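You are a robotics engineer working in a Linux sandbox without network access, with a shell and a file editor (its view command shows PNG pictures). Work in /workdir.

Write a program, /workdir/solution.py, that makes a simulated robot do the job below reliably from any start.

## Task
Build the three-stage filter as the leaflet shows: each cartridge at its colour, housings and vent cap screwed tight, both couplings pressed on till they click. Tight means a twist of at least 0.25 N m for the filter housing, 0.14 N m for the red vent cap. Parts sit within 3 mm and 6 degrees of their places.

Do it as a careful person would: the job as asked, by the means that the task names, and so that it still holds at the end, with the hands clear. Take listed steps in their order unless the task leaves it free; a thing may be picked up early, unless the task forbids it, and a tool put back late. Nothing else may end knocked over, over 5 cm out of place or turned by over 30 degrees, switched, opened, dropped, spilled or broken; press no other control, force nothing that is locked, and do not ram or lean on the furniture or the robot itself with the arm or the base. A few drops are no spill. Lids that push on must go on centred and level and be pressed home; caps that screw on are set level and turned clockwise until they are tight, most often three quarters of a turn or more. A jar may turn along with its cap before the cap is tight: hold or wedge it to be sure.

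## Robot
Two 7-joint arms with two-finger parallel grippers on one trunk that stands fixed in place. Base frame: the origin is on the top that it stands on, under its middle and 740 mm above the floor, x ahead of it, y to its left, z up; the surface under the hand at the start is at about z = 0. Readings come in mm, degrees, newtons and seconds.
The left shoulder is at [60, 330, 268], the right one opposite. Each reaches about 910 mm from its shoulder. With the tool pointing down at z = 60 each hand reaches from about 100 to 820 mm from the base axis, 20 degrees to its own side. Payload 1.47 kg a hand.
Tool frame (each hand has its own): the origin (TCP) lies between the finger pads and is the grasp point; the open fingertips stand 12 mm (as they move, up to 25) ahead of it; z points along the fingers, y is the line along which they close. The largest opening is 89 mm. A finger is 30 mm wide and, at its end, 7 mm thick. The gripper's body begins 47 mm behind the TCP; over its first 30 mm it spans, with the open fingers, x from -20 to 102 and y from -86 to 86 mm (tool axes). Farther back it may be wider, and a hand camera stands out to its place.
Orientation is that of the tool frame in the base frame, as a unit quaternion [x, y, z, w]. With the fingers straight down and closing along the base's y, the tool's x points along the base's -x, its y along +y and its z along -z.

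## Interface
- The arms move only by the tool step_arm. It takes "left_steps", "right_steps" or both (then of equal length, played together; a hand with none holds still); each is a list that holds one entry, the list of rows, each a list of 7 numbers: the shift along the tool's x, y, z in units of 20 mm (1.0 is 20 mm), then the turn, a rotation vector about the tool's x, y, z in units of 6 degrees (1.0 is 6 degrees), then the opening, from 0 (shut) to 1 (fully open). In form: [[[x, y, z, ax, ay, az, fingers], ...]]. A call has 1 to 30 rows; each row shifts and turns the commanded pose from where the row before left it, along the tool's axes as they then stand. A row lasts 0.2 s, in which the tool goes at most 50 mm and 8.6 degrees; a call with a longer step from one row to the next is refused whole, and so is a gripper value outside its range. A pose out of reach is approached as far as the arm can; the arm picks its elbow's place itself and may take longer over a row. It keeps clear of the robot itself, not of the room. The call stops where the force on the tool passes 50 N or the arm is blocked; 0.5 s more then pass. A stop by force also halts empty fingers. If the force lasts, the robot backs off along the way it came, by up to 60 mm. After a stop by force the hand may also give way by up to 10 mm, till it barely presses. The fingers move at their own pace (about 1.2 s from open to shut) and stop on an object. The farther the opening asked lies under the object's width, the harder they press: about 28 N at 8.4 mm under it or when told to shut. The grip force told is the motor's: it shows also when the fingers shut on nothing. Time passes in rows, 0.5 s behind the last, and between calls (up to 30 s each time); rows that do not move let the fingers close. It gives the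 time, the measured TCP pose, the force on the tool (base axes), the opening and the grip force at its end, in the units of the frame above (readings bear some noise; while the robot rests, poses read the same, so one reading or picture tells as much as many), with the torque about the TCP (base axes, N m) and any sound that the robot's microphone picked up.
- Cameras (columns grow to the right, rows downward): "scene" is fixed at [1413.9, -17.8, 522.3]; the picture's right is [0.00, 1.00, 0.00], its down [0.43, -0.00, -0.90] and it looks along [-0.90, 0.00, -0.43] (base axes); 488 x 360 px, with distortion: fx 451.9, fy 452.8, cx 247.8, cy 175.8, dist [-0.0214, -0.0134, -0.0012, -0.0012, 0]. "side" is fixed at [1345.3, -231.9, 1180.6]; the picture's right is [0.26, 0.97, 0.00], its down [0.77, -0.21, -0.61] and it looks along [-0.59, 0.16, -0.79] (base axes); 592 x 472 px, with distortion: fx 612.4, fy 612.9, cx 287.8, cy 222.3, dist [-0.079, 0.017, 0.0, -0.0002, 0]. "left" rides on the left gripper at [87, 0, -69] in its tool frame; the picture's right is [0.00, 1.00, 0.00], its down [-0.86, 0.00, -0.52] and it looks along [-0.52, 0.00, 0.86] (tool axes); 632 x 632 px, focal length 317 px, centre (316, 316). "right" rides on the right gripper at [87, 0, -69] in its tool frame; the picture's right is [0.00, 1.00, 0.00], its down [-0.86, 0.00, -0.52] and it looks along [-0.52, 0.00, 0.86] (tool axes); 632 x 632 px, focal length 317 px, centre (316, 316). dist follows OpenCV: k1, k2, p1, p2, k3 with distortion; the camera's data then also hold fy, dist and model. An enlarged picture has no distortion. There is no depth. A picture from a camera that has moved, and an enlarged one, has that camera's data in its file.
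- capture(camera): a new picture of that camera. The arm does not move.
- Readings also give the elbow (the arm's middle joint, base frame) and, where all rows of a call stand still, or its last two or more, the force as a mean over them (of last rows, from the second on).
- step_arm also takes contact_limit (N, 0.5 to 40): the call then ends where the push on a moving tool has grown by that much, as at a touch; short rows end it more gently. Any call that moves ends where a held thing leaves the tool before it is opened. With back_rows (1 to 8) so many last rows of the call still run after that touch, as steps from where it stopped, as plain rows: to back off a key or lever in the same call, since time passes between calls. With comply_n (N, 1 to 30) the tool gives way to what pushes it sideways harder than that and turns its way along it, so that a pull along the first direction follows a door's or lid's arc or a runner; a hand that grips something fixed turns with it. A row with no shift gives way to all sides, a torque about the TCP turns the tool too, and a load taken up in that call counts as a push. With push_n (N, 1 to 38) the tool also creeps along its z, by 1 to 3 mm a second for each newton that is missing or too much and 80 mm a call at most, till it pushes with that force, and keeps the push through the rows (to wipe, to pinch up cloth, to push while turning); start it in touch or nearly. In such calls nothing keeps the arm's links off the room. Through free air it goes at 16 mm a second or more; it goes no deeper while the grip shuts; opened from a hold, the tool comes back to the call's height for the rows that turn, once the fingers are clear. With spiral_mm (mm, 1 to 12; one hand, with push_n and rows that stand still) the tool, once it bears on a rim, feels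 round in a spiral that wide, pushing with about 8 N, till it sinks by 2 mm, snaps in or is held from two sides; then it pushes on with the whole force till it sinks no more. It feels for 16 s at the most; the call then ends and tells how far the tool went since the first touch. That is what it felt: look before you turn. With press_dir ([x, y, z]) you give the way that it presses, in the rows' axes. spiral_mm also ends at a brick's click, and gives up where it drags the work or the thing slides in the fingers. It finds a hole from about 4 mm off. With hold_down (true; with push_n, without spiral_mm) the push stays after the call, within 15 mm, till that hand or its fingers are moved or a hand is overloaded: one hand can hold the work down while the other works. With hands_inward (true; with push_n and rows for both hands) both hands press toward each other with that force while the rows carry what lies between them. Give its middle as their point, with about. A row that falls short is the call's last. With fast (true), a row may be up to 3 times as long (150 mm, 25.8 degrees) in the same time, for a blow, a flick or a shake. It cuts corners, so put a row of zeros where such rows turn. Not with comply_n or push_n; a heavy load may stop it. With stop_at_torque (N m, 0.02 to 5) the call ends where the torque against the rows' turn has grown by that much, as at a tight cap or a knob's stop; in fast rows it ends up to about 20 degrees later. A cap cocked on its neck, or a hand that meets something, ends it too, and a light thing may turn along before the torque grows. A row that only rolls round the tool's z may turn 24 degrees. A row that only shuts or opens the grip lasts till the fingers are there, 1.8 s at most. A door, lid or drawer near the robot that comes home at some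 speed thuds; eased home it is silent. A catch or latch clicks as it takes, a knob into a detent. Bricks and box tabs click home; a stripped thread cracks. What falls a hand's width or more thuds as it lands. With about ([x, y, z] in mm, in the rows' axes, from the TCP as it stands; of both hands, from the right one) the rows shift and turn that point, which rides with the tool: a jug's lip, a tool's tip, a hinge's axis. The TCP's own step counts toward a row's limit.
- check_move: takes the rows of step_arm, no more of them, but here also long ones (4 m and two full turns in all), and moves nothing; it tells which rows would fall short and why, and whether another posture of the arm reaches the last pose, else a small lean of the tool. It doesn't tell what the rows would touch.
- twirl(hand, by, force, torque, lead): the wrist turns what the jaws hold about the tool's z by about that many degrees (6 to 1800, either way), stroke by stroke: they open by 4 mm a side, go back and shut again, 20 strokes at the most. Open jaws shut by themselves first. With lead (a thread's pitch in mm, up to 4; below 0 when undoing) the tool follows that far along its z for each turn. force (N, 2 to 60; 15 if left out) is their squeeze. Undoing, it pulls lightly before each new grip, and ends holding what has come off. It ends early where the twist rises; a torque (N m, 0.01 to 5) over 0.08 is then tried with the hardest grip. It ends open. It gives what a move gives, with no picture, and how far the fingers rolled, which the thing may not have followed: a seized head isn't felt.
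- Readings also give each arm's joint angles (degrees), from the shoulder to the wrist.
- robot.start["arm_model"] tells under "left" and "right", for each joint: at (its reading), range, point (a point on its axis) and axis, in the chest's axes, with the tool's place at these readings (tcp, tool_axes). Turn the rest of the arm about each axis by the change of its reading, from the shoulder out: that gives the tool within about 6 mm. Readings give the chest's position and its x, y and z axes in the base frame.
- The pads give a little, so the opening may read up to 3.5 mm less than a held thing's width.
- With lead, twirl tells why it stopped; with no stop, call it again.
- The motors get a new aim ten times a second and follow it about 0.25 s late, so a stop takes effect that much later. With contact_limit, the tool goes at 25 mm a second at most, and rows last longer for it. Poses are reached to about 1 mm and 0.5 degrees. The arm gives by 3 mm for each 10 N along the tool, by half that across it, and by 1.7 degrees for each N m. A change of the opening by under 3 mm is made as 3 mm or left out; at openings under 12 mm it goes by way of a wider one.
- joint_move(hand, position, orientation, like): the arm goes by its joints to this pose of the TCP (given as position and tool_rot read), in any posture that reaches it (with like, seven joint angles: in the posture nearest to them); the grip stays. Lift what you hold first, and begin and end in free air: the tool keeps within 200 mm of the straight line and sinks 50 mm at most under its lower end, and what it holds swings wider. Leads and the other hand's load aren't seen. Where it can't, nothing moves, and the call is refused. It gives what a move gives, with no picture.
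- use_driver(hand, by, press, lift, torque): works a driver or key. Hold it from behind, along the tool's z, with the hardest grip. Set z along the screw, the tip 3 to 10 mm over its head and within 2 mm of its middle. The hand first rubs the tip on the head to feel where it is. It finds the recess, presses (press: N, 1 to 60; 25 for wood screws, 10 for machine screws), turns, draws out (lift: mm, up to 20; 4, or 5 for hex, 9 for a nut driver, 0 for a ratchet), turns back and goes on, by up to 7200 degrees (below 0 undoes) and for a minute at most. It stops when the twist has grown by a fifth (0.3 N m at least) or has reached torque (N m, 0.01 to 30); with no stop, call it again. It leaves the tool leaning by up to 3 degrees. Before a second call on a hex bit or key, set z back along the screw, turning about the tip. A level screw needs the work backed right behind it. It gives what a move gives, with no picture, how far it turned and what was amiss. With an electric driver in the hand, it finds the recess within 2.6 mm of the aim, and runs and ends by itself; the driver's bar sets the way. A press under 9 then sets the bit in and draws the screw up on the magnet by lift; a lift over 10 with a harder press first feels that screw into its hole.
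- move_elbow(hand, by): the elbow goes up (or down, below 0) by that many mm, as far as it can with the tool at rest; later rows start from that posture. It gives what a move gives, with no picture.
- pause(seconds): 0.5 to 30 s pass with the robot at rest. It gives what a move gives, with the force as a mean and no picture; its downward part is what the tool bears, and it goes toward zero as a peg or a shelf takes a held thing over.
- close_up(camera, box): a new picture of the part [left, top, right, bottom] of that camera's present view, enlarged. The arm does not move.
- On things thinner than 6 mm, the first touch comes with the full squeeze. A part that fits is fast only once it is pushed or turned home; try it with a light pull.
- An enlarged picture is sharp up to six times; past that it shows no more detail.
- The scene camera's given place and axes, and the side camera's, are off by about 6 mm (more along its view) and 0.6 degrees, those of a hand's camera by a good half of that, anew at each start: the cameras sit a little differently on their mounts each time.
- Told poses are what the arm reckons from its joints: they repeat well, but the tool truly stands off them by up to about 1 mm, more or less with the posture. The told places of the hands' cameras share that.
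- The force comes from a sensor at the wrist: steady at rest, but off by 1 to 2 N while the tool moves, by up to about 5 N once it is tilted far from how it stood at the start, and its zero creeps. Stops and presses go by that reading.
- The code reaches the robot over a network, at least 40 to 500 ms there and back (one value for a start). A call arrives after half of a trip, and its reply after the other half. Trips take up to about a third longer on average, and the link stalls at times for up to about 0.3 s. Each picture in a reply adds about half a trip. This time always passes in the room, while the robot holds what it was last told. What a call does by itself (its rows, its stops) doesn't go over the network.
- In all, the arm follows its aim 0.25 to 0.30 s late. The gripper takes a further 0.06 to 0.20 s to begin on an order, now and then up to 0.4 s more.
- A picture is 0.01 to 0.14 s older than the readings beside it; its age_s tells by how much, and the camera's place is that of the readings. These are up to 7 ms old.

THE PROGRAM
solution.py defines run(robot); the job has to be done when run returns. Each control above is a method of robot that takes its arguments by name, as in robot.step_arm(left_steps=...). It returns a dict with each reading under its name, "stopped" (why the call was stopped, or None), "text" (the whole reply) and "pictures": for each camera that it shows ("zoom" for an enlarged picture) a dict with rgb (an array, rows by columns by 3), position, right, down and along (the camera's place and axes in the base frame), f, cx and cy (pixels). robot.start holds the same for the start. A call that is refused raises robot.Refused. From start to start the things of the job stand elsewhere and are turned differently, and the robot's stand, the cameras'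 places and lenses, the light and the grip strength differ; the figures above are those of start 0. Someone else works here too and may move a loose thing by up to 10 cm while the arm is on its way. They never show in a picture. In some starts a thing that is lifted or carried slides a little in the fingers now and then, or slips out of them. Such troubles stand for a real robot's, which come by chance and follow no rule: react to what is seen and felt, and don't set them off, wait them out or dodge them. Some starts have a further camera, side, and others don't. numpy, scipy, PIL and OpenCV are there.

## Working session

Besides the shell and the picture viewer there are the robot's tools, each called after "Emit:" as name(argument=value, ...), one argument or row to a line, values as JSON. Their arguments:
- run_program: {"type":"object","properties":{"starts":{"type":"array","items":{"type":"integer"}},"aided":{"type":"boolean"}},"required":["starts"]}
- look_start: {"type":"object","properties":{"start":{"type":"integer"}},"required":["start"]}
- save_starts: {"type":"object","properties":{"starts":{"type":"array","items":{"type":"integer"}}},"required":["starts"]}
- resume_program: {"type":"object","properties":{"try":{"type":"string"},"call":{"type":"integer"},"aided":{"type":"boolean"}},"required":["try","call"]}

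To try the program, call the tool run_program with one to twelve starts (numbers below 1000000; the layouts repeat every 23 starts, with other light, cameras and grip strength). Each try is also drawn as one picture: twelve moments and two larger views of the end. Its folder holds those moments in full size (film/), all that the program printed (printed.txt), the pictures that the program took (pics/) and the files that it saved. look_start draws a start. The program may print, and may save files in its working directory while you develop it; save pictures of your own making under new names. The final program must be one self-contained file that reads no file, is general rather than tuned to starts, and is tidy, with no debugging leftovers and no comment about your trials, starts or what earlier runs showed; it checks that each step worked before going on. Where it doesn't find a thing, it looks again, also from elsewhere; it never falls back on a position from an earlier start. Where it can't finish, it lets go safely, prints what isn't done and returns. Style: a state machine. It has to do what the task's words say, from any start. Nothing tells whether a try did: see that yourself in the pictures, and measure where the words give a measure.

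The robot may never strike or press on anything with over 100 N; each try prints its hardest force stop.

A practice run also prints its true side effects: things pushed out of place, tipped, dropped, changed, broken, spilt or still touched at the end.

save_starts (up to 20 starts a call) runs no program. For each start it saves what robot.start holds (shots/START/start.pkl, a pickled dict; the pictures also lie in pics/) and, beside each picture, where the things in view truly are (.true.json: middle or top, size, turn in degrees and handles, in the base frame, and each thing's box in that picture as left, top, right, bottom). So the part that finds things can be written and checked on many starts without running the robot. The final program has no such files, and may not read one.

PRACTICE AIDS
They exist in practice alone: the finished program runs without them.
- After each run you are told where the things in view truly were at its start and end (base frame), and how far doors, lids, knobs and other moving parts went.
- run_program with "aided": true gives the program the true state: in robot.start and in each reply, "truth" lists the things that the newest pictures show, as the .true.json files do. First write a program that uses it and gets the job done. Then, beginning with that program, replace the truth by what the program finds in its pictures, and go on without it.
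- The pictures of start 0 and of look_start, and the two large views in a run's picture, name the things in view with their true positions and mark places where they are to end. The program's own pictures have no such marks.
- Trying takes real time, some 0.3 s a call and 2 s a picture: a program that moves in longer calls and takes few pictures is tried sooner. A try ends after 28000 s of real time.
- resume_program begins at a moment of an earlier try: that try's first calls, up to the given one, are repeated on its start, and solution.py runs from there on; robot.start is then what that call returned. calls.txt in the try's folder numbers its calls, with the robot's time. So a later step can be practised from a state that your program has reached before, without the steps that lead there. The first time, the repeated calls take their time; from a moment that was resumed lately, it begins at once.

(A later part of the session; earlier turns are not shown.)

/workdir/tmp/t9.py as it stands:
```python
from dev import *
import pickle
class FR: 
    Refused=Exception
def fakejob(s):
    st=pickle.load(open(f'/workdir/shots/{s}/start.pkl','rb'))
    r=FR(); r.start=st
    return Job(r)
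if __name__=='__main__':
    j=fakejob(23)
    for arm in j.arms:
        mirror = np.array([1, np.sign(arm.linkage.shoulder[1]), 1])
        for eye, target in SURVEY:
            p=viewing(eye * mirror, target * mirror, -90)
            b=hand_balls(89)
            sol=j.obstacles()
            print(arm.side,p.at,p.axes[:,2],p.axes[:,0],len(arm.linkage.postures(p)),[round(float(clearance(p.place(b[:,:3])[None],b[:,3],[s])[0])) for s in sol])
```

```bash
cd /workdir; cat src/g_plan.py
```

```text
# ---------------------------------------------------------------- planning

HOVER = 95.0
SIGHT = np.array([-np.sin(np.radians(15)), 0.0, np.cos(np.radians(15))])
YAWS = np.arange(0, 360, 15)
RING_LEAN = 18.0
RING_WALL = 22.9
ROLL_END = -10.0
BOARD_SHIFT = 32.0

Reach = namedtuple("Reach", "cost arm posture poses opening")
Reach.__doc__ = """A posture that an arm travels to, and the poses that it then goes through straight."""

Transfer = namedtuple("Transfer", "cost hold pick stop")
Transfer.__doc__ = """How a part is taken, and the spot where it is put down on its way, if any."""


def cheapest(plans):
    return min(filter(None, plans), key=lambda plan: plan.cost, default=None)


def descent(pose, height):
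    """Poses from that height straight down to a pose."""
    return [pose.shifted(UP * z) for z in np.linspace(height, 0, int(height / 45) + 2)]


def from_above(spot, tips, opening, yaw):
    """The upright tool over a spot, with its fingertips at a height and closing along a bearing."""
    return Pose(level(spot) + UP * (tips + fingertip(opening)), frame(-UP, heading(yaw)))


def viewing(eye, target, yaw):
    """The tool's pose with its camera at the eye and the target well clear of the fingers."""
    axes = frame(target - eye, heading(yaw)) @ frame(SIGHT, [0, 1, 0]).T
    return Pose(eye - axes @ LENS, axes)


def is_lying(pose):
    return abs(pose.axes[2, 2]) < 0.7


def spins(pose):
    """A round part's pose, spun about its axis to each side that a hand may come from, with costs."""
    axis = pose.axes[:, 2]
    if not is_lying(pose):
        return [(0.0, Pose(pose.at, frame(axis, heading(yaw)))) for yaw in YAWS]
    axes = frame(axis, np.cross(axis, UP))
    return [(abs(roll) / 25, Pose(pose.at, axes @ turn(UP, roll))) for roll in (0, -12, 12, -22, 22, -32, 32)]


def tipping(centre, toward, side):
    """Poses that pinch a ring lightly from outside, roll it, and leave it leaning on its peg."""
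    pinch = from_above(centre + 0.6 * toward, PEG_TOP - 8.5, 58, bearing(side * toward))
    pivot = level(pinch.at) + 25 * toward + (PEG_TOP - 4) * UP
    rolled = pinch.turned(turn(np.cross(UP, toward), 13), pivot).shifted(0.8 * UP)
    leaning = rolled.shifted(10 * toward - 2.5 * UP)
    return [pinch, rolled, leaning, leaning.shifted(HOVER * UP)]


def ring_wall(pose, out):
    """The middle of what the fingers span when they take a ring's wall on the side that a level direction shows."""
    axis = pose.axes[:, 2]
    return pose.at + RING_WALL * unit(out - UP * (out @ axis) / axis[2])


def leaning_out(tool):
    """Tips a tool that holds a ring (in the ring's frame) outward, so that its inner finger gets past a spigot."""
    out = unit(level(tool.at))
    lean = np.clip(RING_LEAN + 1 + np.degrees(np.arcsin(tool.axes[:, 2] @ out)), 0, RING_LEAN)
    return tool.turned(turn(np.cross(UP, out), lean), RING_WALL * out)


class Planner:
    def __init__(self, scene, arms):
        self.scene, self.arms = scene, arms

    def other(self, arm):
        return self.arms[1 - self.arms.index(arm)]

    @staticmethod
    def best_reach(arm, options, balls, solids, opening, near=None):
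        """The cheapest of the options, each a cost with poses, that an arm can go through."""
        lowest = [min(poses, key=lambda pose: pose.at[2]) for _, poses in options]
        hands = np.array([pose.place(balls[:, :3]) for pose in lowest])
        room = clearance(hands, balls[:, 3], [solid for solid in solids if solid is not TABLE], 18.0)
        own_room = clearance(hands, balls[:, 3], PEDESTAL_ZONES + MAST, 24.0)
        costs = np.array([cost for cost, _ in options]) + (18 - room) / 8 + (24 - own_room) / 5
        usable = np.min([room, own_room, (hands[..., 2] - balls[:, 3]).min(1)], 0) > LEAST_GAP
        best = None
        for i in np.argsort(costs):
            if best and best.cost < costs[i] + 0.6:
                break
            found = usable[i] and arm.posture_for(options[i][1], balls, solids, near)
            if found and (not best or costs[i] + found[1] < best.cost):
                best = Reach(costs[i] + found[1], arm, found[0], options[i][1], opening)
        return best

    def either_arm(self, options, balls, solids, opening, arms=None):
        return cheapest(self.best_reach(arm, options, balls, solids, opening, arm.joints)
                        for arm in arms or self.arms)

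    def viewpoint(self, target, distance, thing=None, shun=(), arms=None, slant=25, axis=UP):
        """A reach from which a hand's camera sees a point: best at that slant to the axis, and from
        another side, and rolled another way, than in the views to shun."""
        screens = MAST + PEDESTALS + [s for t in self.scene.things if t is not thing for s in t.shape]
        options = []
        for slope, yaw in itertools.product((8, 25, 40, 52), range(0, 360, 45)):
            eye = target + distance * turn(heading(yaw), slope) @ UP
            rays = target + grid([-15, 15], [-15, 15], [5]) - eye
            seen_at = min(angle(eye - target, axis), angle(target - eye, axis))
            cost = 4 * (ray_lengths(eye, rays, screens) < 1).mean() + ((seen_at - slant) / 15) ** 2
            cost += sum(max(50 - angle(eye - target, view.told.at - target), 0) / 12 for view in shun)
            for roll in (0, -70, 70, 180):
                tool = viewing(eye, target, yaw + roll)
                likeness = sum(max(120 - angle(tool.axes[:, 1], view.told.axes[:, 0]), 0) / 60 for view in shun)
                options.append((cost + likeness + abs(roll) / 200, [tool]))
        balls = hand_balls(FULL_OPENING) + [0, 0, 0, 20]
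        return self.either_arm(options, balls, self.scene.solids(), FULL_OPENING, arms)

    def pick(self, arm, part, pose, hold):
        """A reach that takes a part at a pose. Where the table is in the way, the fingers reach less deep."""
        solids = self.scene.solids(part)
        for extra, play in ((0, 16), (1, 8)):
            balls, options = np.vstack([hand_balls(hold.width), hand_balls(hold.width + play)]), []
            for cost, spun in spins(pose):
                tool = spun.then(hold.tool)
                lowest = (tool.place(balls[:, :3])[:, 2] - balls[:, 3]).min()
                back = np.clip((2 - lowest) / max(-tool.axes[2, 2], 0.1), 0, hold.spare)
                options.append((cost + extra + back / 12, descent(tool.backed(back), HOVER)))
            reach = self.best_reach(arm, options, balls, solids, hold.width + play)
            if reach:
                return reach
        return None

    def place(self, arm, part, goals, hold, height):
        """A reach that lowers a part from a height to one of the goals, each a cost with a pose."""
        options = [(cost, descent(goal.then(hold.tool), height)) for cost, goal in goals]
        balls = np.vstack([hand_balls(hold.width), hand_balls(hold.width + 10)])
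        return self.best_reach(arm, options, balls, self.scene.solids(part), hold.width + 10)

    def mounting(self, arm, part, seat, hold):
        goals = spins(self.scene.seat_pose(seat, seat.rests))
        return self.place(arm, part, goals, hold, seat.meets - seat.rests + 40)

    def holds(self, kind):
        """Each arm with each way to hold a part, and its cost."""
        return [(rank / 6, arm, hold) for rank, hold in enumerate(kind.holds) for arm in self.arms]

    def direct(self, part, pose, seat, mountings):
        """The cheapest way to take a part at a pose and mount it in one go."""
        best = None
        for i, (cost, arm, hold) in enumerate(self.holds(part.kind)):
            if best and best.cost < cost + 2:
                break
            if i not in mountings:
                mountings[i] = self.mounting(arm, part, seat, hold)
            pick = mountings[i] and self.pick(arm, part, pose, hold)
            best = cheapest([best, pick and Transfer(cost + pick.cost + mountings[i].cost, hold, pick, None)])
        return best

    def free_spots(self, part):
        """Free places among the things on the table, the handiest first."""
        known = [thing.pose.at[:2] for thing in self.scene.things if thing.pose]
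        hull = cv2.convexHull(np.float32(known + [arm.linkage.shoulder[:2] for arm in self.arms]))
        cells = grid(np.arange(0, 800, 20), np.arange(-600, 600, 20), [30.0])
        cells = cells[[cv2.pointPolygonTest(hull, tuple(cell[:2]), True) > -10 for cell in cells]]
        solids = [solid for solid in self.scene.solids(part) if solid is not TABLE] + PEDESTALS
        room = clearance(cells[:, None], np.zeros(1), solids, 130.0)
        spans = np.array([length(level(cells - arm.linkage.shoulder)) for arm in self.arms])
        costs = np.where(room > part.kind.height / 2 + 20, np.abs(spans - 450).max(0) / 5 - room, np.inf)
        spots = []
        while len(spots) < 5 and costs.min() < np.inf:
            spots.append(level(cells[costs.argmin()]))
            costs[length(cells - cells[costs.argmin()]) < 90] = np.inf
        return spots

    def stops(self, arm, part, spot, hold):
        """Poses in which an arm can put a part down at a spot: standing, or lying this way or that."""
        kind = part.kind
        choices = [spins(Pose(spot + UP * kind.height / 2, np.eye(3)))]
        if kind is not RING:
            choices += [spins(Pose(spot + UP * kind.radius, frame(heading(yaw))))[:3] for yaw in range(0, 360, 45)]
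        reaches = [self.place(arm, part, goals, hold, HOVER) for goals in choices]
        reaches = sorted(filter(None, reaches), key=lambda reach: reach.cost)
        return [reach.poses[-1].then(hold.tool.inverse()) for reach in reaches]

    def staged(self, part, pose, seat, mountings):
        """A way to take a part at a pose to a free spot, from where it can be mounted."""
        picks = [(cost, hold, self.pick(arm, part, pose, hold)) for cost, arm, hold in self.holds(part.kind)]
        picks = sorted([entry for entry in picks if entry[2]], key=lambda entry: entry[0] / 3 + entry[2].cost)
        for spot, (_, hold, pick) in itertools.product(self.free_spots(part), picks[:4]):
            for stop in self.stops(pick.arm, part, spot, hold)[:4]:
                if self.direct(part, stop, seat, mountings):
                    return Transfer(pick.cost, hold, pick, stop)
        return None

    def next_transfer(self, pairs):
        """The first of the pairs of part and seat that can be done, with its transfer."""
        mountings = {seat: {} for _, seat in pairs}
        for way, (part, seat) in itertools.product((self.direct, self.staged), pairs):
            transfer = way(part, part.pose, seat, mountings[seat])
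            if transfer:
                return part, seat, transfer
        return None

    def past_leaflet(self, plan, subject):
        """Makes a plan that keeps as far from the leaflet as it can."""
        for margin in LEAFLET_MARGINS:
            self.scene.leaflet.keep_off(margin)
            found = plan(subject)
            if found:
                return found
        return None

    def rolling(self, part):
        """A reach that sets a fingertip on a lying part, past its top, and rolls it toward the arm."""
        axis, radius, reaches = part.pose.axes[:, 2], part.kind.radius, []
        balls, own, solids = hand_balls(0.4 * part.kind.height), part.kind.balls(), self.scene.solids(part)
        tips = balls[balls[:, 2] > 0, :3]
        for arm in self.arms:
            home = unit(level(arm.linkage.shoulder - part.pose.at))
            back = unit(home - axis * (home @ axis))
            rolled = part.pose.shifted(radius * back + 3 * UP).place(own[:, :3])
            if back @ home < 0.5 or clearance(rolled[None], own[:, 3], solids + PEDESTALS)[0] < 0:
                continue
            over, options = np.cross(back, UP), []
            for past, along, tilt, yaw, roll in itertools.product(
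                    (25, 15, 5), (0.2, -0.4, 0.4), (50, 68), (90, 60, 120), range(0, 360, 90)):
                normal, side = turn(over, past) @ UP, heading(bearing(home) + yaw)
                axes = frame(turn(side, tilt) @ -UP, side) @ turn(UP, roll)
                touch = part.pose.place([0, 0, along * part.kind.height]) + radius * normal
                tool = Pose(touch - axes @ tips[(tips @ axes.T @ normal).argmin()], axes)
                stroke = turn(over, (past + ROLL_END) / 4) @ back * 2 * radius * np.radians(past - ROLL_END)
                cost = 4 * (1 - back @ home) - past / 10 + 3 * abs(along) + roll % 180 / 90
                options.append((cost, descent(tool, 50) + [tool.shifted(stroke)]))
            reaches.append(self.best_reach(arm, options, balls, solids, 0.4 * part.kind.height))
        return cheapest(reaches)

    def span(self, spot):
        """How far a spot lies from the nearer shoulder."""
        return min(length(level(spot - arm.linkage.shoulder)) for arm in self.arms)

    def pulling(self, board, rings, distance):
        """A reach that takes the board across its width and pulls its rings away from the pedestals."""
        solids, options = self.scene.solids(board, *rings), []
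        outline = board.pose.place(grid(np.linspace(-125, 125, 11), [-35, 35], [6]))
        for way, along, flip in itertools.product(distance * heading(YAWS), (-105, 0, 105), (90, 270)):
            gap = clearance((outline + way)[None], np.zeros(len(outline)), solids + PEDESTALS)[0]
            gain = min(self.span(ring.pose.at + way) for ring in rings)
            grip = from_above(board.pose.place([along, 0, 0]), 2, 70, bearing(board.pose.axes[:, 0]) + flip)
            options.append((50 * (gap < 3) - gain / 3, descent(grip, HOVER) + [grip.shifted(way)]))
        return self.either_arm(options, np.vstack([hand_balls(70), hand_balls(82)]), solids, 82)

    def tip(self, ring):
        """A reach that tips a ring up on its peg, best along the board."""
        along = bearing(self.scene.board.pose.axes[:, 0])
        options = []
        for yaw, side in itertools.product(YAWS, (1, -1)):
            pinch, *rest = tipping(ring.pose.at, heading(along + yaw), side)
            options.append((2.0 if yaw % 180 else 0.0, descent(pinch, HOVER) + rest))
        balls = np.vstack([hand_balls(55), hand_balls(64)])
        return self.either_arm(options, balls, self.scene.solids(ring, self.scene.board), 66)

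    def pick_ring(self, ring):
        """A reach that takes a ring by its wall, where the fingers get deepest."""
        high, slope, options = bearing(-ring.pose.axes[:, 2]), angle(ring.pose.axes[:, 2], UP), []
        for yaw, flip, depth in itertools.product(YAWS, (0, 180), (6, 4, 2, 0.5, -1)):
            wall = ring_wall(ring.pose, heading(high + yaw))
            tool = from_above(wall, wall[2] - depth, 12, high + yaw + flip)
            options.append((min(yaw, 360 - yaw) * slope / 150 - depth / 2, descent(tool, HOVER)))
        balls = np.vstack([hand_balls(12), hand_balls(24)])
        return self.either_arm(options, balls, self.scene.solids(ring), 24)

    def mounting_ring(self, arm, ring, seat, tool):
        goals = spins(self.scene.seat_pose(seat, BOSS_TOP + 3))
        options = [(cost, descent(goal.then(tool), HOVER)) for cost, goal in goals]
        balls = hand_balls(16)
        above = balls[:, 2] < -10
        return self.best_reach(arm, options, balls[above], self.scene.solids(ring), 16)

    def over_seat(self, part, tips, width, opening, sweep=(), yaws=YAWS):
        """A reach with the upright tool over a mounted part, from which the hand can roll through a sweep."""
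        spot = self.scene.seat_pose(part.seat, 0).at
        balls = np.vstack([hand_balls(width), hand_balls(opening)])
        for lean, hover in ((0, 70), (0, 45), (1.5, 45), (3, 45)):
            reaches = []
            for arm in self.arms:
                tilt = turn(unit(np.cross(spot - arm.linkage.shoulder, UP)), lean)
                options = []
                for yaw in yaws:
                    poses = [from_above(spot, tips, width, yaw - roll).turned(tilt, spot + UP * tips)
                             for roll in (0, *sweep)]
                    options.append((0.0, descent(poses[0], hover) + poses[1:]))
                reaches.append(self.best_reach(arm, options, balls, self.scene.solids(part), opening, arm.joints))
            if any(reaches):
                return cheapest(reaches)
        return None

    def folded(self, arm):
        """Free postures with the arm drawn in and its hand high."""
        postures = np.array([[swing, -25, 0, 65, 0, 90, 0] for swing in range(-160, 161, 20)], float)
        return postures[arm.gaps(postures, hand_balls(FULL_OPENING), self.scene.solids()) > TRAVEL_GAP]

    def parking(self, arm, way, work):
        """A folded posture for an arm that clears the other one's postures at work and, less
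        urgently, those on its way there; None if it may stay."""
        linkage, balls, busy = self.other(arm).linkage, hand_balls(FULL_OPENING), np.vstack([work, way])
        tool, (links, radii) = linkage.tool(busy), linkage.link_balls(busy)
        points = np.concatenate([tool.at[:, None] + balls[:, :3] @ np.swapaxes(tool.axes, 1, 2), links], 1)
        postures = np.vstack([arm.joints, self.folded(arm)])
        room = np.array([clearance(points, np.r_[balls[:, 3], radii], arm.linkage.solids(joints), 90.0)
                         for joints in postures])
        at_work = np.minimum(room[:, :len(work)].min(1), 40)
        costs = length(postures - arm.joints) / 15 + np.maximum(postures[:, 0], 0) / 10
        costs[0] = 0
        best = (3 * at_work + room.min(1) - costs).argmax()
        return postures[best] if best else None
```

```bash
cd /workdir; grep -v joint_move runs/079_start164/log.txt | grep -n -A14 "^roll_closer" | head -120; python3 tmp/dg.py 079 | grep -v -E "joints off|set_on_seat F(9|1[0-5])$|set_on_seat (blue|green) c.* sc 0" | head -80
```

```text
372:roll_closer call 573 t=1233 cpu=107 wall=1020 housing
373-    #580 step_arm left [909.4 198.6 130.3] F [ 0.1 -0.6 -0.5] o 45.6  
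374-    #582 step_arm left [908.3 198.9 130.5] F [ 0.1 -0.6 -0.6] o 45.6  
375-    #583 step_arm left [908.3 199.   94.2] F [ 0.2 -0.7 -0.5] o 45.6  
376-    #584 step_arm left [908.6 198.7  86.6] F [-0.1 -0.7 -0.5] o 45.6  
377-    #585 step_arm left [908.7 199.2  78.7] F [-0.2 -0.8  0.4] o 45.6 stopped in row 15 (left hand): the force on the tool changed by as much as was asked; the commanded pose now lies on the row's line, as far along as the tool got 
378-    #586 step_arm left [894.8 201.8  78. ] F [ 0.2 -0.9  3.7] o 46.0  
379-    #587 step_arm left [894.2 201.3 124.2] F [ 0.  -0.6 -0.6] o 45.6  
380-choose call 587 t=1267 cpu=110 wall=1040 
381-inspect call 587 t=1267 cpu=110 wall=1040 housing
382-  051_inspect housing ok=True sc=0.65 at [906.7 117.9  28.5] tilt 90.0 moved [-0.1  0.   0. ] 0.1 err [-0.3 -0.1 -0.5] ttilt 90
383-  uneven 0.130 at 72 deg
384-choose call 602 t=1289 cpu=112 wall=1054 
385:roll_closer call 602 t=1289 cpu=120 wall=1063 housing
386-SETBACK no arm can reach the housing
387-recover call 602 t=1289 cpu=121 wall=1065 housing
388-    #603 step_arm right [785.6  80.9 118.3] F [-2.2 -0.1  1. ] o 88.3  
389-    #604 step_arm right [785.   81.  213.9] F [-2.4 -0.3  0.9] o 88.3  
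390-choose call 604 t=1305 cpu=121 wall=1071 
391-inspect call 604 t=1305 cpu=121 wall=1071 housing
392-  052_inspect housing ok=True sc=0.66 at [906.7 118.2  28.5] tilt 90.0 moved [0. 0. 0.] 0.1 err [-0.3  0.2 -0.5] ttilt 90
393-  uneven 0.147 at 72 deg
394-choose call 615 t=1318 cpu=123 wall=1081 
395:roll_closer call 615 t=1318 cpu=131 wall=1091 housing
396-SETBACK no arm can reach the housing
397-recover call 615 t=1318 cpu=133 wall=1092 housing
398-    #616 step_arm right [785.   80.7 118.1] F [-2.3 -0.3  1. ] o 88.3  
399-    #617 step_arm right [785.2  81.1 213.4] F [-2.3 -0.4  0.9] o 88.3  
400-choose call 617 t=1333 cpu=133 wall=1099 
401-inspect call 617 t=1333 cpu=133 wall=1099 housing
402-  053_inspect housing ok=True sc=0.65 at [906.9 118.1  28.5] tilt 90.0 moved [-0.  0.  0.] 0.0 err [-0.1  0.1 -0.5] ttilt 90
403-  uneven 0.134 at 72 deg
404-choose call 628 t=1347 cpu=135 wall=1109 
405:roll_closer call 628 t=1347 cpu=143 wall=1118 housing
406-SETBACK no arm can reach the housing
407-recover call 628 t=1347 cpu=145 wall=1120 housing
408-    #629 step_arm right [785.1  81.3 118.1] F [-2.6 -0.4  0.9] o 88.3  
409-    #630 step_arm right [785.1  80.2 213.5] F [-2.7 -0.4  0.8] o 88.3  
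410-choose call 630 t=1363 cpu=145 wall=1126 
411-inspect call 630 t=1363 cpu=145 wall=1126 housing
412-  054_inspect housing ok=True sc=0.66 at [906.8 118.2  28.5] tilt 90.0 moved [-0.1  0.   0. ] 0.0 err [-0.2  0.2 -0.5] ttilt 90
413-  uneven 0.134 at 72 deg
414-choose call 640 t=1375 cpu=147 wall=1136 
415:roll_closer call 640 t=1375 cpu=155 wall=1145 housing
416-SETBACK no arm can reach the housing
417-recover call 640 t=1375 cpu=156 wall=1147 housing
418-    #641 step_arm right [785.4  81.5 118.6] F [-2.5 -0.4  0.9] o 88.3  
419-    #642 step_arm right [785.1  81.2 213.4] F [-2.7 -0.3  0.7] o 88.3  
420-choose call 642 t=1391 cpu=156 wall=1153 
421-inspect call 642 t=1391 cpu=156 wall=1153 housing
422-  055_inspect housing ok=True sc=0.65 at [906.9 118.1  28.5] tilt 90.0 moved [ 0.1 -0.1  0. ] 0.1 err [-0.1  0.1 -0.5] ttilt 90
423-  uneven 0.136 at 72 deg
424-choose call 653 t=1404 cpu=158 wall=1164 
425:roll_closer call 653 t=1404 cpu=167 wall=1173 housing
426-SETBACK no arm can reach the housing
427-recover call 653 t=1404 cpu=168 wall=1175 housing
428-    #654 step_arm right [785.6  81.  118.3] F [-2.7 -0.6  1. ] o 88.3  
429-    #655 step_arm right [785.4  80.9 213.8] F [-2.4 -0.1  0.9] o 88.3  
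430-choose call 655 t=1420 cpu=168 wall=1182 
431-inspect call 655 t=1420 cpu=168 wall=1182 housing
432-  056_inspect housing ok=True sc=0.65 at [906.7 118.1  28.5] tilt 90.0 moved [-0.1  0.1  0. ] 0.1 err [-0.3  0.1 -0.5] ttilt 90
433-  uneven 0.140 at 72 deg
434-choose call 665 t=1434 cpu=170 wall=1191 
435:roll_closer call 665 t=1434 cpu=178 wall=1200 housing
436-SETBACK no arm can reach the housing
437-recover call 665 t=1434 cpu=180 wall=1202 housing
438-    #666 step_arm right [784.8  81.2 117.4] F [-2.6 -0.3  1.1] o 88.3  
439-    #667 step_arm right [785.2  80.5 212.9] F [-2.8 -0.3  0.9] o 88.3  
440-choose call 667 t=1449 cpu=180 wall=1209 
441-inspect call 667 t=1449 cpu=180 wall=1209 housing
442-  057_inspect housing ok=True sc=0.65 at [906.9 118.1  28.5] tilt 90.0 moved [-0.  0.  0.] 0.0 err [-0.1  0.1 -0.5] ttilt 90
443-  uneven 0.133 at 72 deg
444-choose call 678 t=1463 cpu=182 wall=1219 
445:roll_closer call 678 t=1463 cpu=190 wall=1228 housing
446-SETBACK no arm can reach the housing
447-recover call 678 t=1463 cpu=191 wall=1229 housing
448-    #679 step_arm right [785.1  81.2 117.8] F [-2.6 -0.5  1.2] o 88.3  
449-    #680 step_arm right [784.9  81.1 213.3] F [-2.6 -0.3  0.8] o 88.3  
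450-choose call 680 t=1478 cpu=191 wall=1236 
451-inspect call 680 t=1478 cpu=191 wall=1236 housing
452-  058_inspect housing ok=True sc=0.65 at [906.8 118.2  28.5] tilt 90.0 moved [-0.  0.  0.] 0.0 err [-0.2  0.2 -0.5] ttilt 90
453-  uneven 0.149 at 72 deg
454-choose call 691 t=1493 cpu=193 wall=1248 
455:roll_closer call 691 t=1493 cpu=201 wall=1256 housing
456-SETBACK no arm can reach the housing
457-recover call 691 t=1493 cpu=202 wall=1257 housing
458-    #692 step_arm right [785.9  80.9 118.7] F [-2.6 -0.3  1.2] o 88.3  
459-    #693 step_arm right [785.9  80.9 213.3] F [-2.6 -0.4  1. ] o 88.3  
460-choose call 693 t=1508 cpu=202 wall=1264 
461-withdraw call 693 t=1508 cpu=202 wall=1264 housing
462-finish call 696 t=1515 cpu=202 wall=1267 housing
463-END 696
079_start134 t=1729 cpu=122 wall=1379 veR0 whR0 blL0 orL0 hoR45 hoR60 hoR60 blR70 grL90* grR50 {'survey': 1, 'screw_tight': 4, 'press_coupling': 2, 'refused': 7}  END
     038_fetch housing err [-0.7 -2.2 -0.5]
     042_set_on_seat housing slide 0.33>0.51 [0.  0.  2.4] 0.0
     054_fetch green c err [ 2.3  1.5 -0.5]
079_start141 t=2063 cpu=181 wall=1618 veR15 whL0 blL0 orL0 hoR45 hoR45 hoR120* hoL45 hoL45 blL50 grR50 {'survey': 2, 'screw_tight': 4, 'press_coupling': 2, 'roll_closer': 4} [0.126] END
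     @413 fetch: what the right hand held has slipped out
     043_set_on_seat housing err [-2.5 -0.1  1.3]
     046_set_aside housing err [-2.2  1.5  0.2]
     048_fetch housing err [ 1.9 -1.8 -0.5]
     055_fetch housing err [ 0.3 -2.8 -0.5]
     056_set_on_seat housing err [-6.7  3.3 -0.9]
     2 touches housing
079_start149 t=1772 cpu=116 wall=1376 veR15 whL0 blL0 orL0 hoR90 hoL45 hoR45 blL70 grL0 {'survey': 1, 'press_ring': 1, 'screw_tight': 4, 'press_coupling': 2}  END
     @140 fetch_ring: the ring doesn't lean on its peg
079_start153 t=1840 cpu=151 wall=1431 veR0 whL0 blL0 orL0 hoL0 hoR75 hoL45 hoR90 blL50 blL70 grL0 {'survey': 2, 'screw_tight': 4, 'press_coupling': 2, 'refused': 1} [0.077, 0.048] END
     003_set_on_seat vent ca slide 0.42>0.64 [ 0. -0.  2.] 0.0
     005_pull_board seal bo err [ -0.2  -1.  -11. ]
     @501 fetch: the fingers didn't get the housing
     045_fetch housing err [ 2.1  1.7 -0.5]
     046_set_on_seat housing err [-1.5 -2.6 -1.2]
     @663 set_on_seat: what the left hand held has slipped out
079_start158 t=2066 cpu=151 wall=1554 veR15 whL0 blL0 orL0 hoR0 hoR90 hoR0 hoL120* hoL45 blR90* blL50 grR90* grL70 {'survey': 2, 'press_ring': 2, 'screw_tight': 4, 'press_coupling': 2} [0.088] END
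     @467 fetch: what the right hand held has slipped out
     #577 set_on_seat F18
     058_set_on_seat housing err [-1.  -1.7  4.2]
     063_set_aside blue co slide 0.35>0.53 [ 0.   1.4 -4.1] 0.0 err [ 1.5  3.3 -4.2]
079_start164 t=1515 cpu=202 wall=1267 veR15 whL0 blL0 orL0 hoR45 hoR135* hoR45 {'survey': 1, 'press_ring': 2, 'screw_tight': 3, 'roll_closer': 9}  END
     003_set_on_seat vent ca err [0.3 2.2 0. ]
     032_check white c sc 0.29
     @602 roll_closer: no arm can reach the housing
```

```bash
cd /workdir; grep -E "inspect housing" runs/079_start164/log.txt | head; ls runs/079_start164 | head -80; cat tmp/x7b.py; cat tmp/u4.py; cat tmp/z_debug.py
```

```text
  039_inspect housing ok=True sc=0.64 at [813.  -44.7  28.5] tilt 90.0 moved [-0.1  0.1  0. ] 0.1 err [-0.   0.3 -0.5] ttilt 90
  040_inspect housing ok=True sc=0.65 at [888.4 121.8  28.5] tilt 90.0 moved [-0.1  0.   0. ] 0.1 err [ 0.4 -0.2 -0.5] ttilt 90
  041_inspect housing ok=True sc=0.65 at [ 854.5 -179.8   28.5] tilt 90.0 moved [0. 0. 0.] 0.0 err [-0.5  0.2 -0.5] ttilt 90
  047_inspect housing ok=True sc=0.63 at [ 323.5 -241.1   28.5] tilt 90.0 moved [ 0.1 -0.   0. ] 0.1 err [-0.5 -1.1 -0.5] ttilt 90
  051_inspect housing ok=True sc=0.65 at [906.7 117.9  28.5] tilt 90.0 moved [-0.1  0.   0. ] 0.1 err [-0.3 -0.1 -0.5] ttilt 90
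  052_inspect housing ok=True sc=0.66 at [906.7 118.2  28.5] tilt 90.0 moved [0. 0. 0.] 0.1 err [-0.3  0.2 -0.5] ttilt 90
  053_inspect housing ok=True sc=0.65 at [906.9 118.1  28.5] tilt 90.0 moved [-0.  0.  0.] 0.0 err [-0.1  0.1 -0.5] ttilt 90
  054_inspect housing ok=True sc=0.66 at [906.8 118.2  28.5] tilt 90.0 moved [-0.1  0.   0. ] 0.0 err [-0.2  0.2 -0.5] ttilt 90
  055_inspect housing ok=True sc=0.65 at [906.9 118.1  28.5] tilt 90.0 moved [ 0.1 -0.1  0. ] 0.1 err [-0.1  0.1 -0.5] ttilt 90
  056_inspect housing ok=True sc=0.65 at [906.7 118.1  28.5] tilt 90.0 moved [-0.1  0.1  0. ] 0.1 err [-0.3  0.1 -0.5] ttilt 90
calib.pkl
calls.txt
d_001_inspect.jpg
d_002_fetch.jpg
d_003_set_on_seat.jpg
d_004_check.jpg
d_005_tip_ring.jpg
d_006_fetch_ring.jpg
d_007_set_ring.jpg
d_008_set_ring.jpg
d_009_check.jpg
d_010_check.jpg
d_011_check.jpg
d_012_tip_ring.jpg
d_013_fetch_ring.jpg
d_014_set_ring.jpg
d_015_set_ring.jpg
d_016_check.jpg
d_017_tip_ring.jpg
d_018_fetch_ring.jpg
d_019_set_ring.jpg
d_020_set_ring.jpg
d_021_check.jpg
d_022_check.jpg
d_023_check.jpg
d_024_inspect.jpg
d_025_inspect.jpg
d_026_inspect.jpg
d_027_inspect.jpg
d_028_inspect.jpg
d_029_inspect.jpg
d_030_fetch.jpg
d_031_set_on_seat.jpg
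d_032_check.jpg
d_033_fetch.jpg
d_034_set_on_seat.jpg
d_035_check.jpg
d_036_fetch.jpg
d_037_set_on_seat.jpg
d_038_check.jpg
d_039_inspect.jpg
d_040_inspect.jpg
d_041_inspect.jpg
d_042_fetch.jpg
d_043_set_on_seat.jpg
d_044_check.jpg
d_045_fetch.jpg
d_046_set_aside.jpg
d_047_inspect.jpg
d_048_fetch.jpg
d_049_set_on_seat.jpg
d_050_check.jpg
d_051_inspect.jpg
d_052_inspect.jpg
d_053_inspect.jpg
d_054_inspect.jpg
d_055_inspect.jpg
d_056_inspect.jpg
d_057_inspect.jpg
d_058_inspect.jpg
film
film.png
log.txt
m_001_inspect.pkl
m_002_fetch.pkl
m_003_set_on_seat.pkl
m_004_check.pkl
m_005_tip_ring.pkl
m_006_fetch_ring.pkl
m_007_set_ring.pkl
m_008_set_ring.pkl
m_009_check.pkl
m_010_check.pkl
m_011_check.pkl
m_012_tip_ring.pkl
m_013_fetch_ring.pkl
m_014_set_ring.pkl
m_015_set_ring.pkl
m_016_check.pkl
m_017_tip_ring.pkl
from u4 import *
import time
j=fakejob(26); restore(j,'/workdir/runs/066_start95/state_570.pkl')
S=j.scene; P=j.planner; H=[p for p in S.parts if p.kind is HOUSING and not p.seat][0]; H0=H.pose
ax=H0.axes[:,2]; back=np.cross(UP,ax); back*=-np.sign(back[0]); seat=ASSEMBLY[3][2]
for d in (0,12,25,37,50,58,66,74,82,90):
    H.put(H0.shifted(d*back)); t=time.time(); T=P.past_leaflet(P.next_transfer,[(H,seat)]); r=None if T else P.past_leaflet(P.rolling,H)
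    if T: T=T[2]; print(d,'pick',T.pick.arm.side,round(angle(T.hold.tool.axes[:,2],-UP)),T.pick.posture.round(),T.stop and T.stop.at,S.leaflet.margin,round(time.time()-t))
    elif r: print(d,'roll',r.arm.side,round(r.cost,1),S.leaflet.margin,r.posture.round(),r.poses[-2].at,r.poses[-1].at-r.poses[-2].at,round(time.time()-t))
    else: print(d,'none')
import sys; sys.path.insert(0,'/workdir/tmp')
from t9 import *
def restore(j,f):
    S=pickle.load(open(f,'rb')); seats=[x for st in ASSEMBLY for x in st]
    for t,(p,k,h,i) in zip(j.scene.things,S['things']): t.put(p and Pose(*p)); t.seat=None if k is None else seats[k]; t.is_home=h; t.is_inspected=i
    j.is_calibrated=True
if __name__=='__main__':
  for s,f in ((28,'040_start28/state_655'),(29,'040_start29/state_554')):
    j=fakejob(s); restore(j,f'/workdir/runs/{f}.pkl')
    print(j.choose().__name__)
    pick=j.transfer.pick; arm=pick.arm
    m=j.planner.mounting(arm,j.part,j.seat,j.transfer.hold)
    a,b=pick.posture,m.posture
    count = int(np.abs((b - a) * JOINT_WEIGHT).max() / 40) + 1
    for q in np.linspace(a,b,count+1):
        t=arm.linkage.tool(q); print(q,t.at,t.axes[:,2].round(2),arm.linkage.chain(q)[1])

# ======== debug
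import time,pickle,re
np.set_printoptions(precision=1,suppress=True,linewidth=200)
T0=time.time()
LOG=open('log.txt','w'); DBG={'truth':None,'n':0,'calls':0,'job':None}
def log(*a): print(*a,file=LOG,flush=True)
class Spy:
    def __init__(s,r):
        s.r=r; s.start=dict(r.start); s.Refused=r.Refused
        if RESUME:
            P={c:r.capture(camera=c)['pictures'][c] for c in('left','right')}; s.start['pictures']=P; DBG['calls']=2+RESUME_CALL
    def __getattr__(s,n):
        def f(**k):
            try: r=getattr(s.r,n)(**k)
            except s.Refused as e:
                R=DBG['job'].arms[0].readings; log('  REFUSED',n,k.get('hand'),np.array(k.get('like',[])),np.array(k.get('position',[])),'L',R['left_joint angles'],'R',R['right_joint angles'],e); raise
            DBG['calls']+=1
            if n=='joint_move':
                d=np.array(r[k['hand']+'_joint angles'])-k['like']; log(f"    #{DBG['calls']} joint_move {k['hand']}",np.array(k['like']).round(),np.array(k['position']).round(),*(['OFF',d] if np.abs(d).max()>4 else []))
            if r.get('truth'): DBG['truth']=r['truth']
            h=k.get('hand') or ('left' if 'left_steps' in k else 'right' if 'right_steps' in k else None)
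            if n in('step_arm','twirl') or r['stopped']:
                heard=re.findall(r'heard[^\n]*',r['text'])
                log(f"    #{DBG['calls']} {n} {h}",np.array(r[h+'_position']),'F',np.array(r[h+'_contact_force']),'o',r[h+'_opening'],r['stopped'] or '',*heard,*( [re.findall(r'(?:fingers rolled|strokes)[^\n]*',r['text']),'j7',r[h+'_joint angles'][6]] if n=='twirl' else []),'OUT' if 'out of reach' in r['text'] else '')
            return r
        return f
_view=View.__init__
def _init(s,p,m,sc):
    _view(s,p,m,sc); s.rgb=p['rgb']; s.picture=p; s.truth=DBG['truth']
View.__init__=_init
def true_of(t,pose):
    T=[x for x in DBG['truth'] or [] if all(w in x['name'] for w in t.kind.name.split())]
    if not T: return ''
    x=min(T,key=lambda x:length(pose.at-x['centre'])); return f"err {pose.at-x['centre']} ttilt {x['tilt']}"
def draw(v,figs,pose,name):
    im=np.ascontiguousarray(v.rgb[...,::-1])
    for f in figs:
        _,px,n,sc,ex,seen=trace(f,pose.at[None],pose.axes[None],v,16)
        for p in px[0][seen[0]]: cv2.circle(im,tuple((p*16).astype(int)),20,(0,255,255),-1,cv2.LINE_AA,4)
    cv2.putText(im,name,(5,20),0,.6,(0,255,255),2); cv2.imwrite(f'd_{name}.jpg',im)
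_measure=Scene.measure
def _m(s,t,views,errors,*a):
    p0=t.pose; ok=_measure(s,t,views,errors,*a); p=t.pose
    if len(views)<3:
        DBG['n']+=1; name=f"{DBG['n']:03d}_{DBG['state']}"
        log(f"  {name} {t.kind.name} ok={ok} sc={score(t.kind,p,views):.2f} at {p.at} tilt {angle(p.axes[:,2],UP):.1f} moved {p.at-p0.at} {angle(p.axes[:,2],p0.axes[:,2]):.1f}",true_of(t,p))
        draw(views[-1],t.kind.figures,p,name)
        if DBG['truth']: pickle.dump((t.kind.name,tuple(p0),tuple(p),[(v.picture,v.bias.copy(),v.depths,v.truth) for v in views],errors),open(f'm_{name}.pkl','wb'))
    return ok
Scene.measure=_m
_slide=Scene.measure_slide
def _s(s,t,view,slides):
    p0=t.pose; _slide(s,t,view,slides); p=t.pose; views=[view]
    DBG['n']+=1; name=f"{DBG['n']:03d}_{DBG['state']}"
    log(f"  {name} {t.kind.name} sc={score(t.kind,p0,views):.2f}>{score(t.kind,p,views):.2f} at {p.at} tilt {angle(p.axes[:,2],UP):.1f} moved {p.at-p0.at} {angle(p.axes[:,2],p0.axes[:,2]):.1f}",true_of(t,p))
    draw(view,t.kind.figures,p,name)
    if DBG['truth']: pickle.dump((t.kind.name,tuple(p0),tuple(p),[(v.picture,v.bias.copy(),v.depths,v.truth) for v in views],slides),open(f'm_{name}.pkl','wb'))
Scene.measure_slide=_s
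_unev=unevenness
def unevenness(view,face,radius):
    u=_unev(view,face,radius); a=angle(view.camera().at-face.at,face.axes[:,2]); log(f'  uneven {u:.3f} at {min(a,180-a):.0f} deg'); return u
def _wrap(n):
    f=getattr(Job,n)
    def g(s):
        DBG['state']=n; t0=time.process_time()
        log(f"{n} call {DBG['calls']} t={s.arms[0].readings['t']:.0f} cpu={t0:.0f} wall={time.time()-T0:.0f}",s.part.kind.name if s.part and n!='choose' else '')
        if n=='choose':
            pickle.dump(dict(things=[(tuple(t.pose) if t.pose else None,[x for st in ASSEMBLY for x in st].index(t.seat) if t.seat else None,t.is_home,t.is_inspected) for t in s.scene.things],mounts=[a.bias for a in s.arms]),open(f"state_{DBG['calls']}.pkl",'wb'))
        try: r=f(s)
        except Setback as e: log('SETBACK',e); raise
        if n in('calibrate','survey'):
            log('  manifold',s.scene.manifold.pose.at,round(bearing(s.scene.manifold.pose.axes[:,0]),2),[np.round(a.bias,2).tolist() for a in s.arms],'missing',[t.kind.name for t in s.scene.missing()])
            if n=='calibrate': log('  ',[(t.kind.name[:5],true_of(t,t.pose)[4:-8]) for t in s.scene.things[1:] if t.pose])
            if n=='calibrate': pickle.dump([(v.picture,[a.bias is v.bias for a in s.arms].index(True),v.depths) for v in s.views],open('calib.pkl','wb'))
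        if n=='choose' and r==s.fetch: log('  plan',s.part.kind.name,s.transfer.pick.arm.side,'slant',round(angle(s.transfer.hold.tool.axes[:,2],-UP)),'stop',s.transfer.stop and s.transfer.stop.at,f'{time.process_time()-t0:.0f}s')
        return r
    g.__name__=n; setattr(Job,n,g)
for n in 'raise_arms survey calibrate look_further inspect choose fetch set_aside set_on_seat tip_ring fetch_ring set_ring press_ring screw_tight press_coupling check recover finish roll_closer pull_board put_back let_down withdraw'.split(): _wrap(n)
def run(robot):
    j=Job(Spy(robot)); DBG['job']=j
    if RESUME:
        S=pickle.loads(bytes.fromhex(RESUME)); seats=[x for st in ASSEMBLY for x in st]
        for t,(p,k,h,i) in zip(j.scene.things,S['things']): t.put(p and Pose(*p)); t.seat=None if k is None else seats[k]; t.is_home=h; t.is_inspected=i
        for a,m in zip(j.arms,S['mounts']): a.bias[:len(m)]=m; a.asked=a.opening
        j.is_calibrated=True; j.raise_arms=j.choose; j.arm=j.arms[0]
    j.run(); log('END',DBG['calls'])
RESUME=None; RESUME_CALL=0
```

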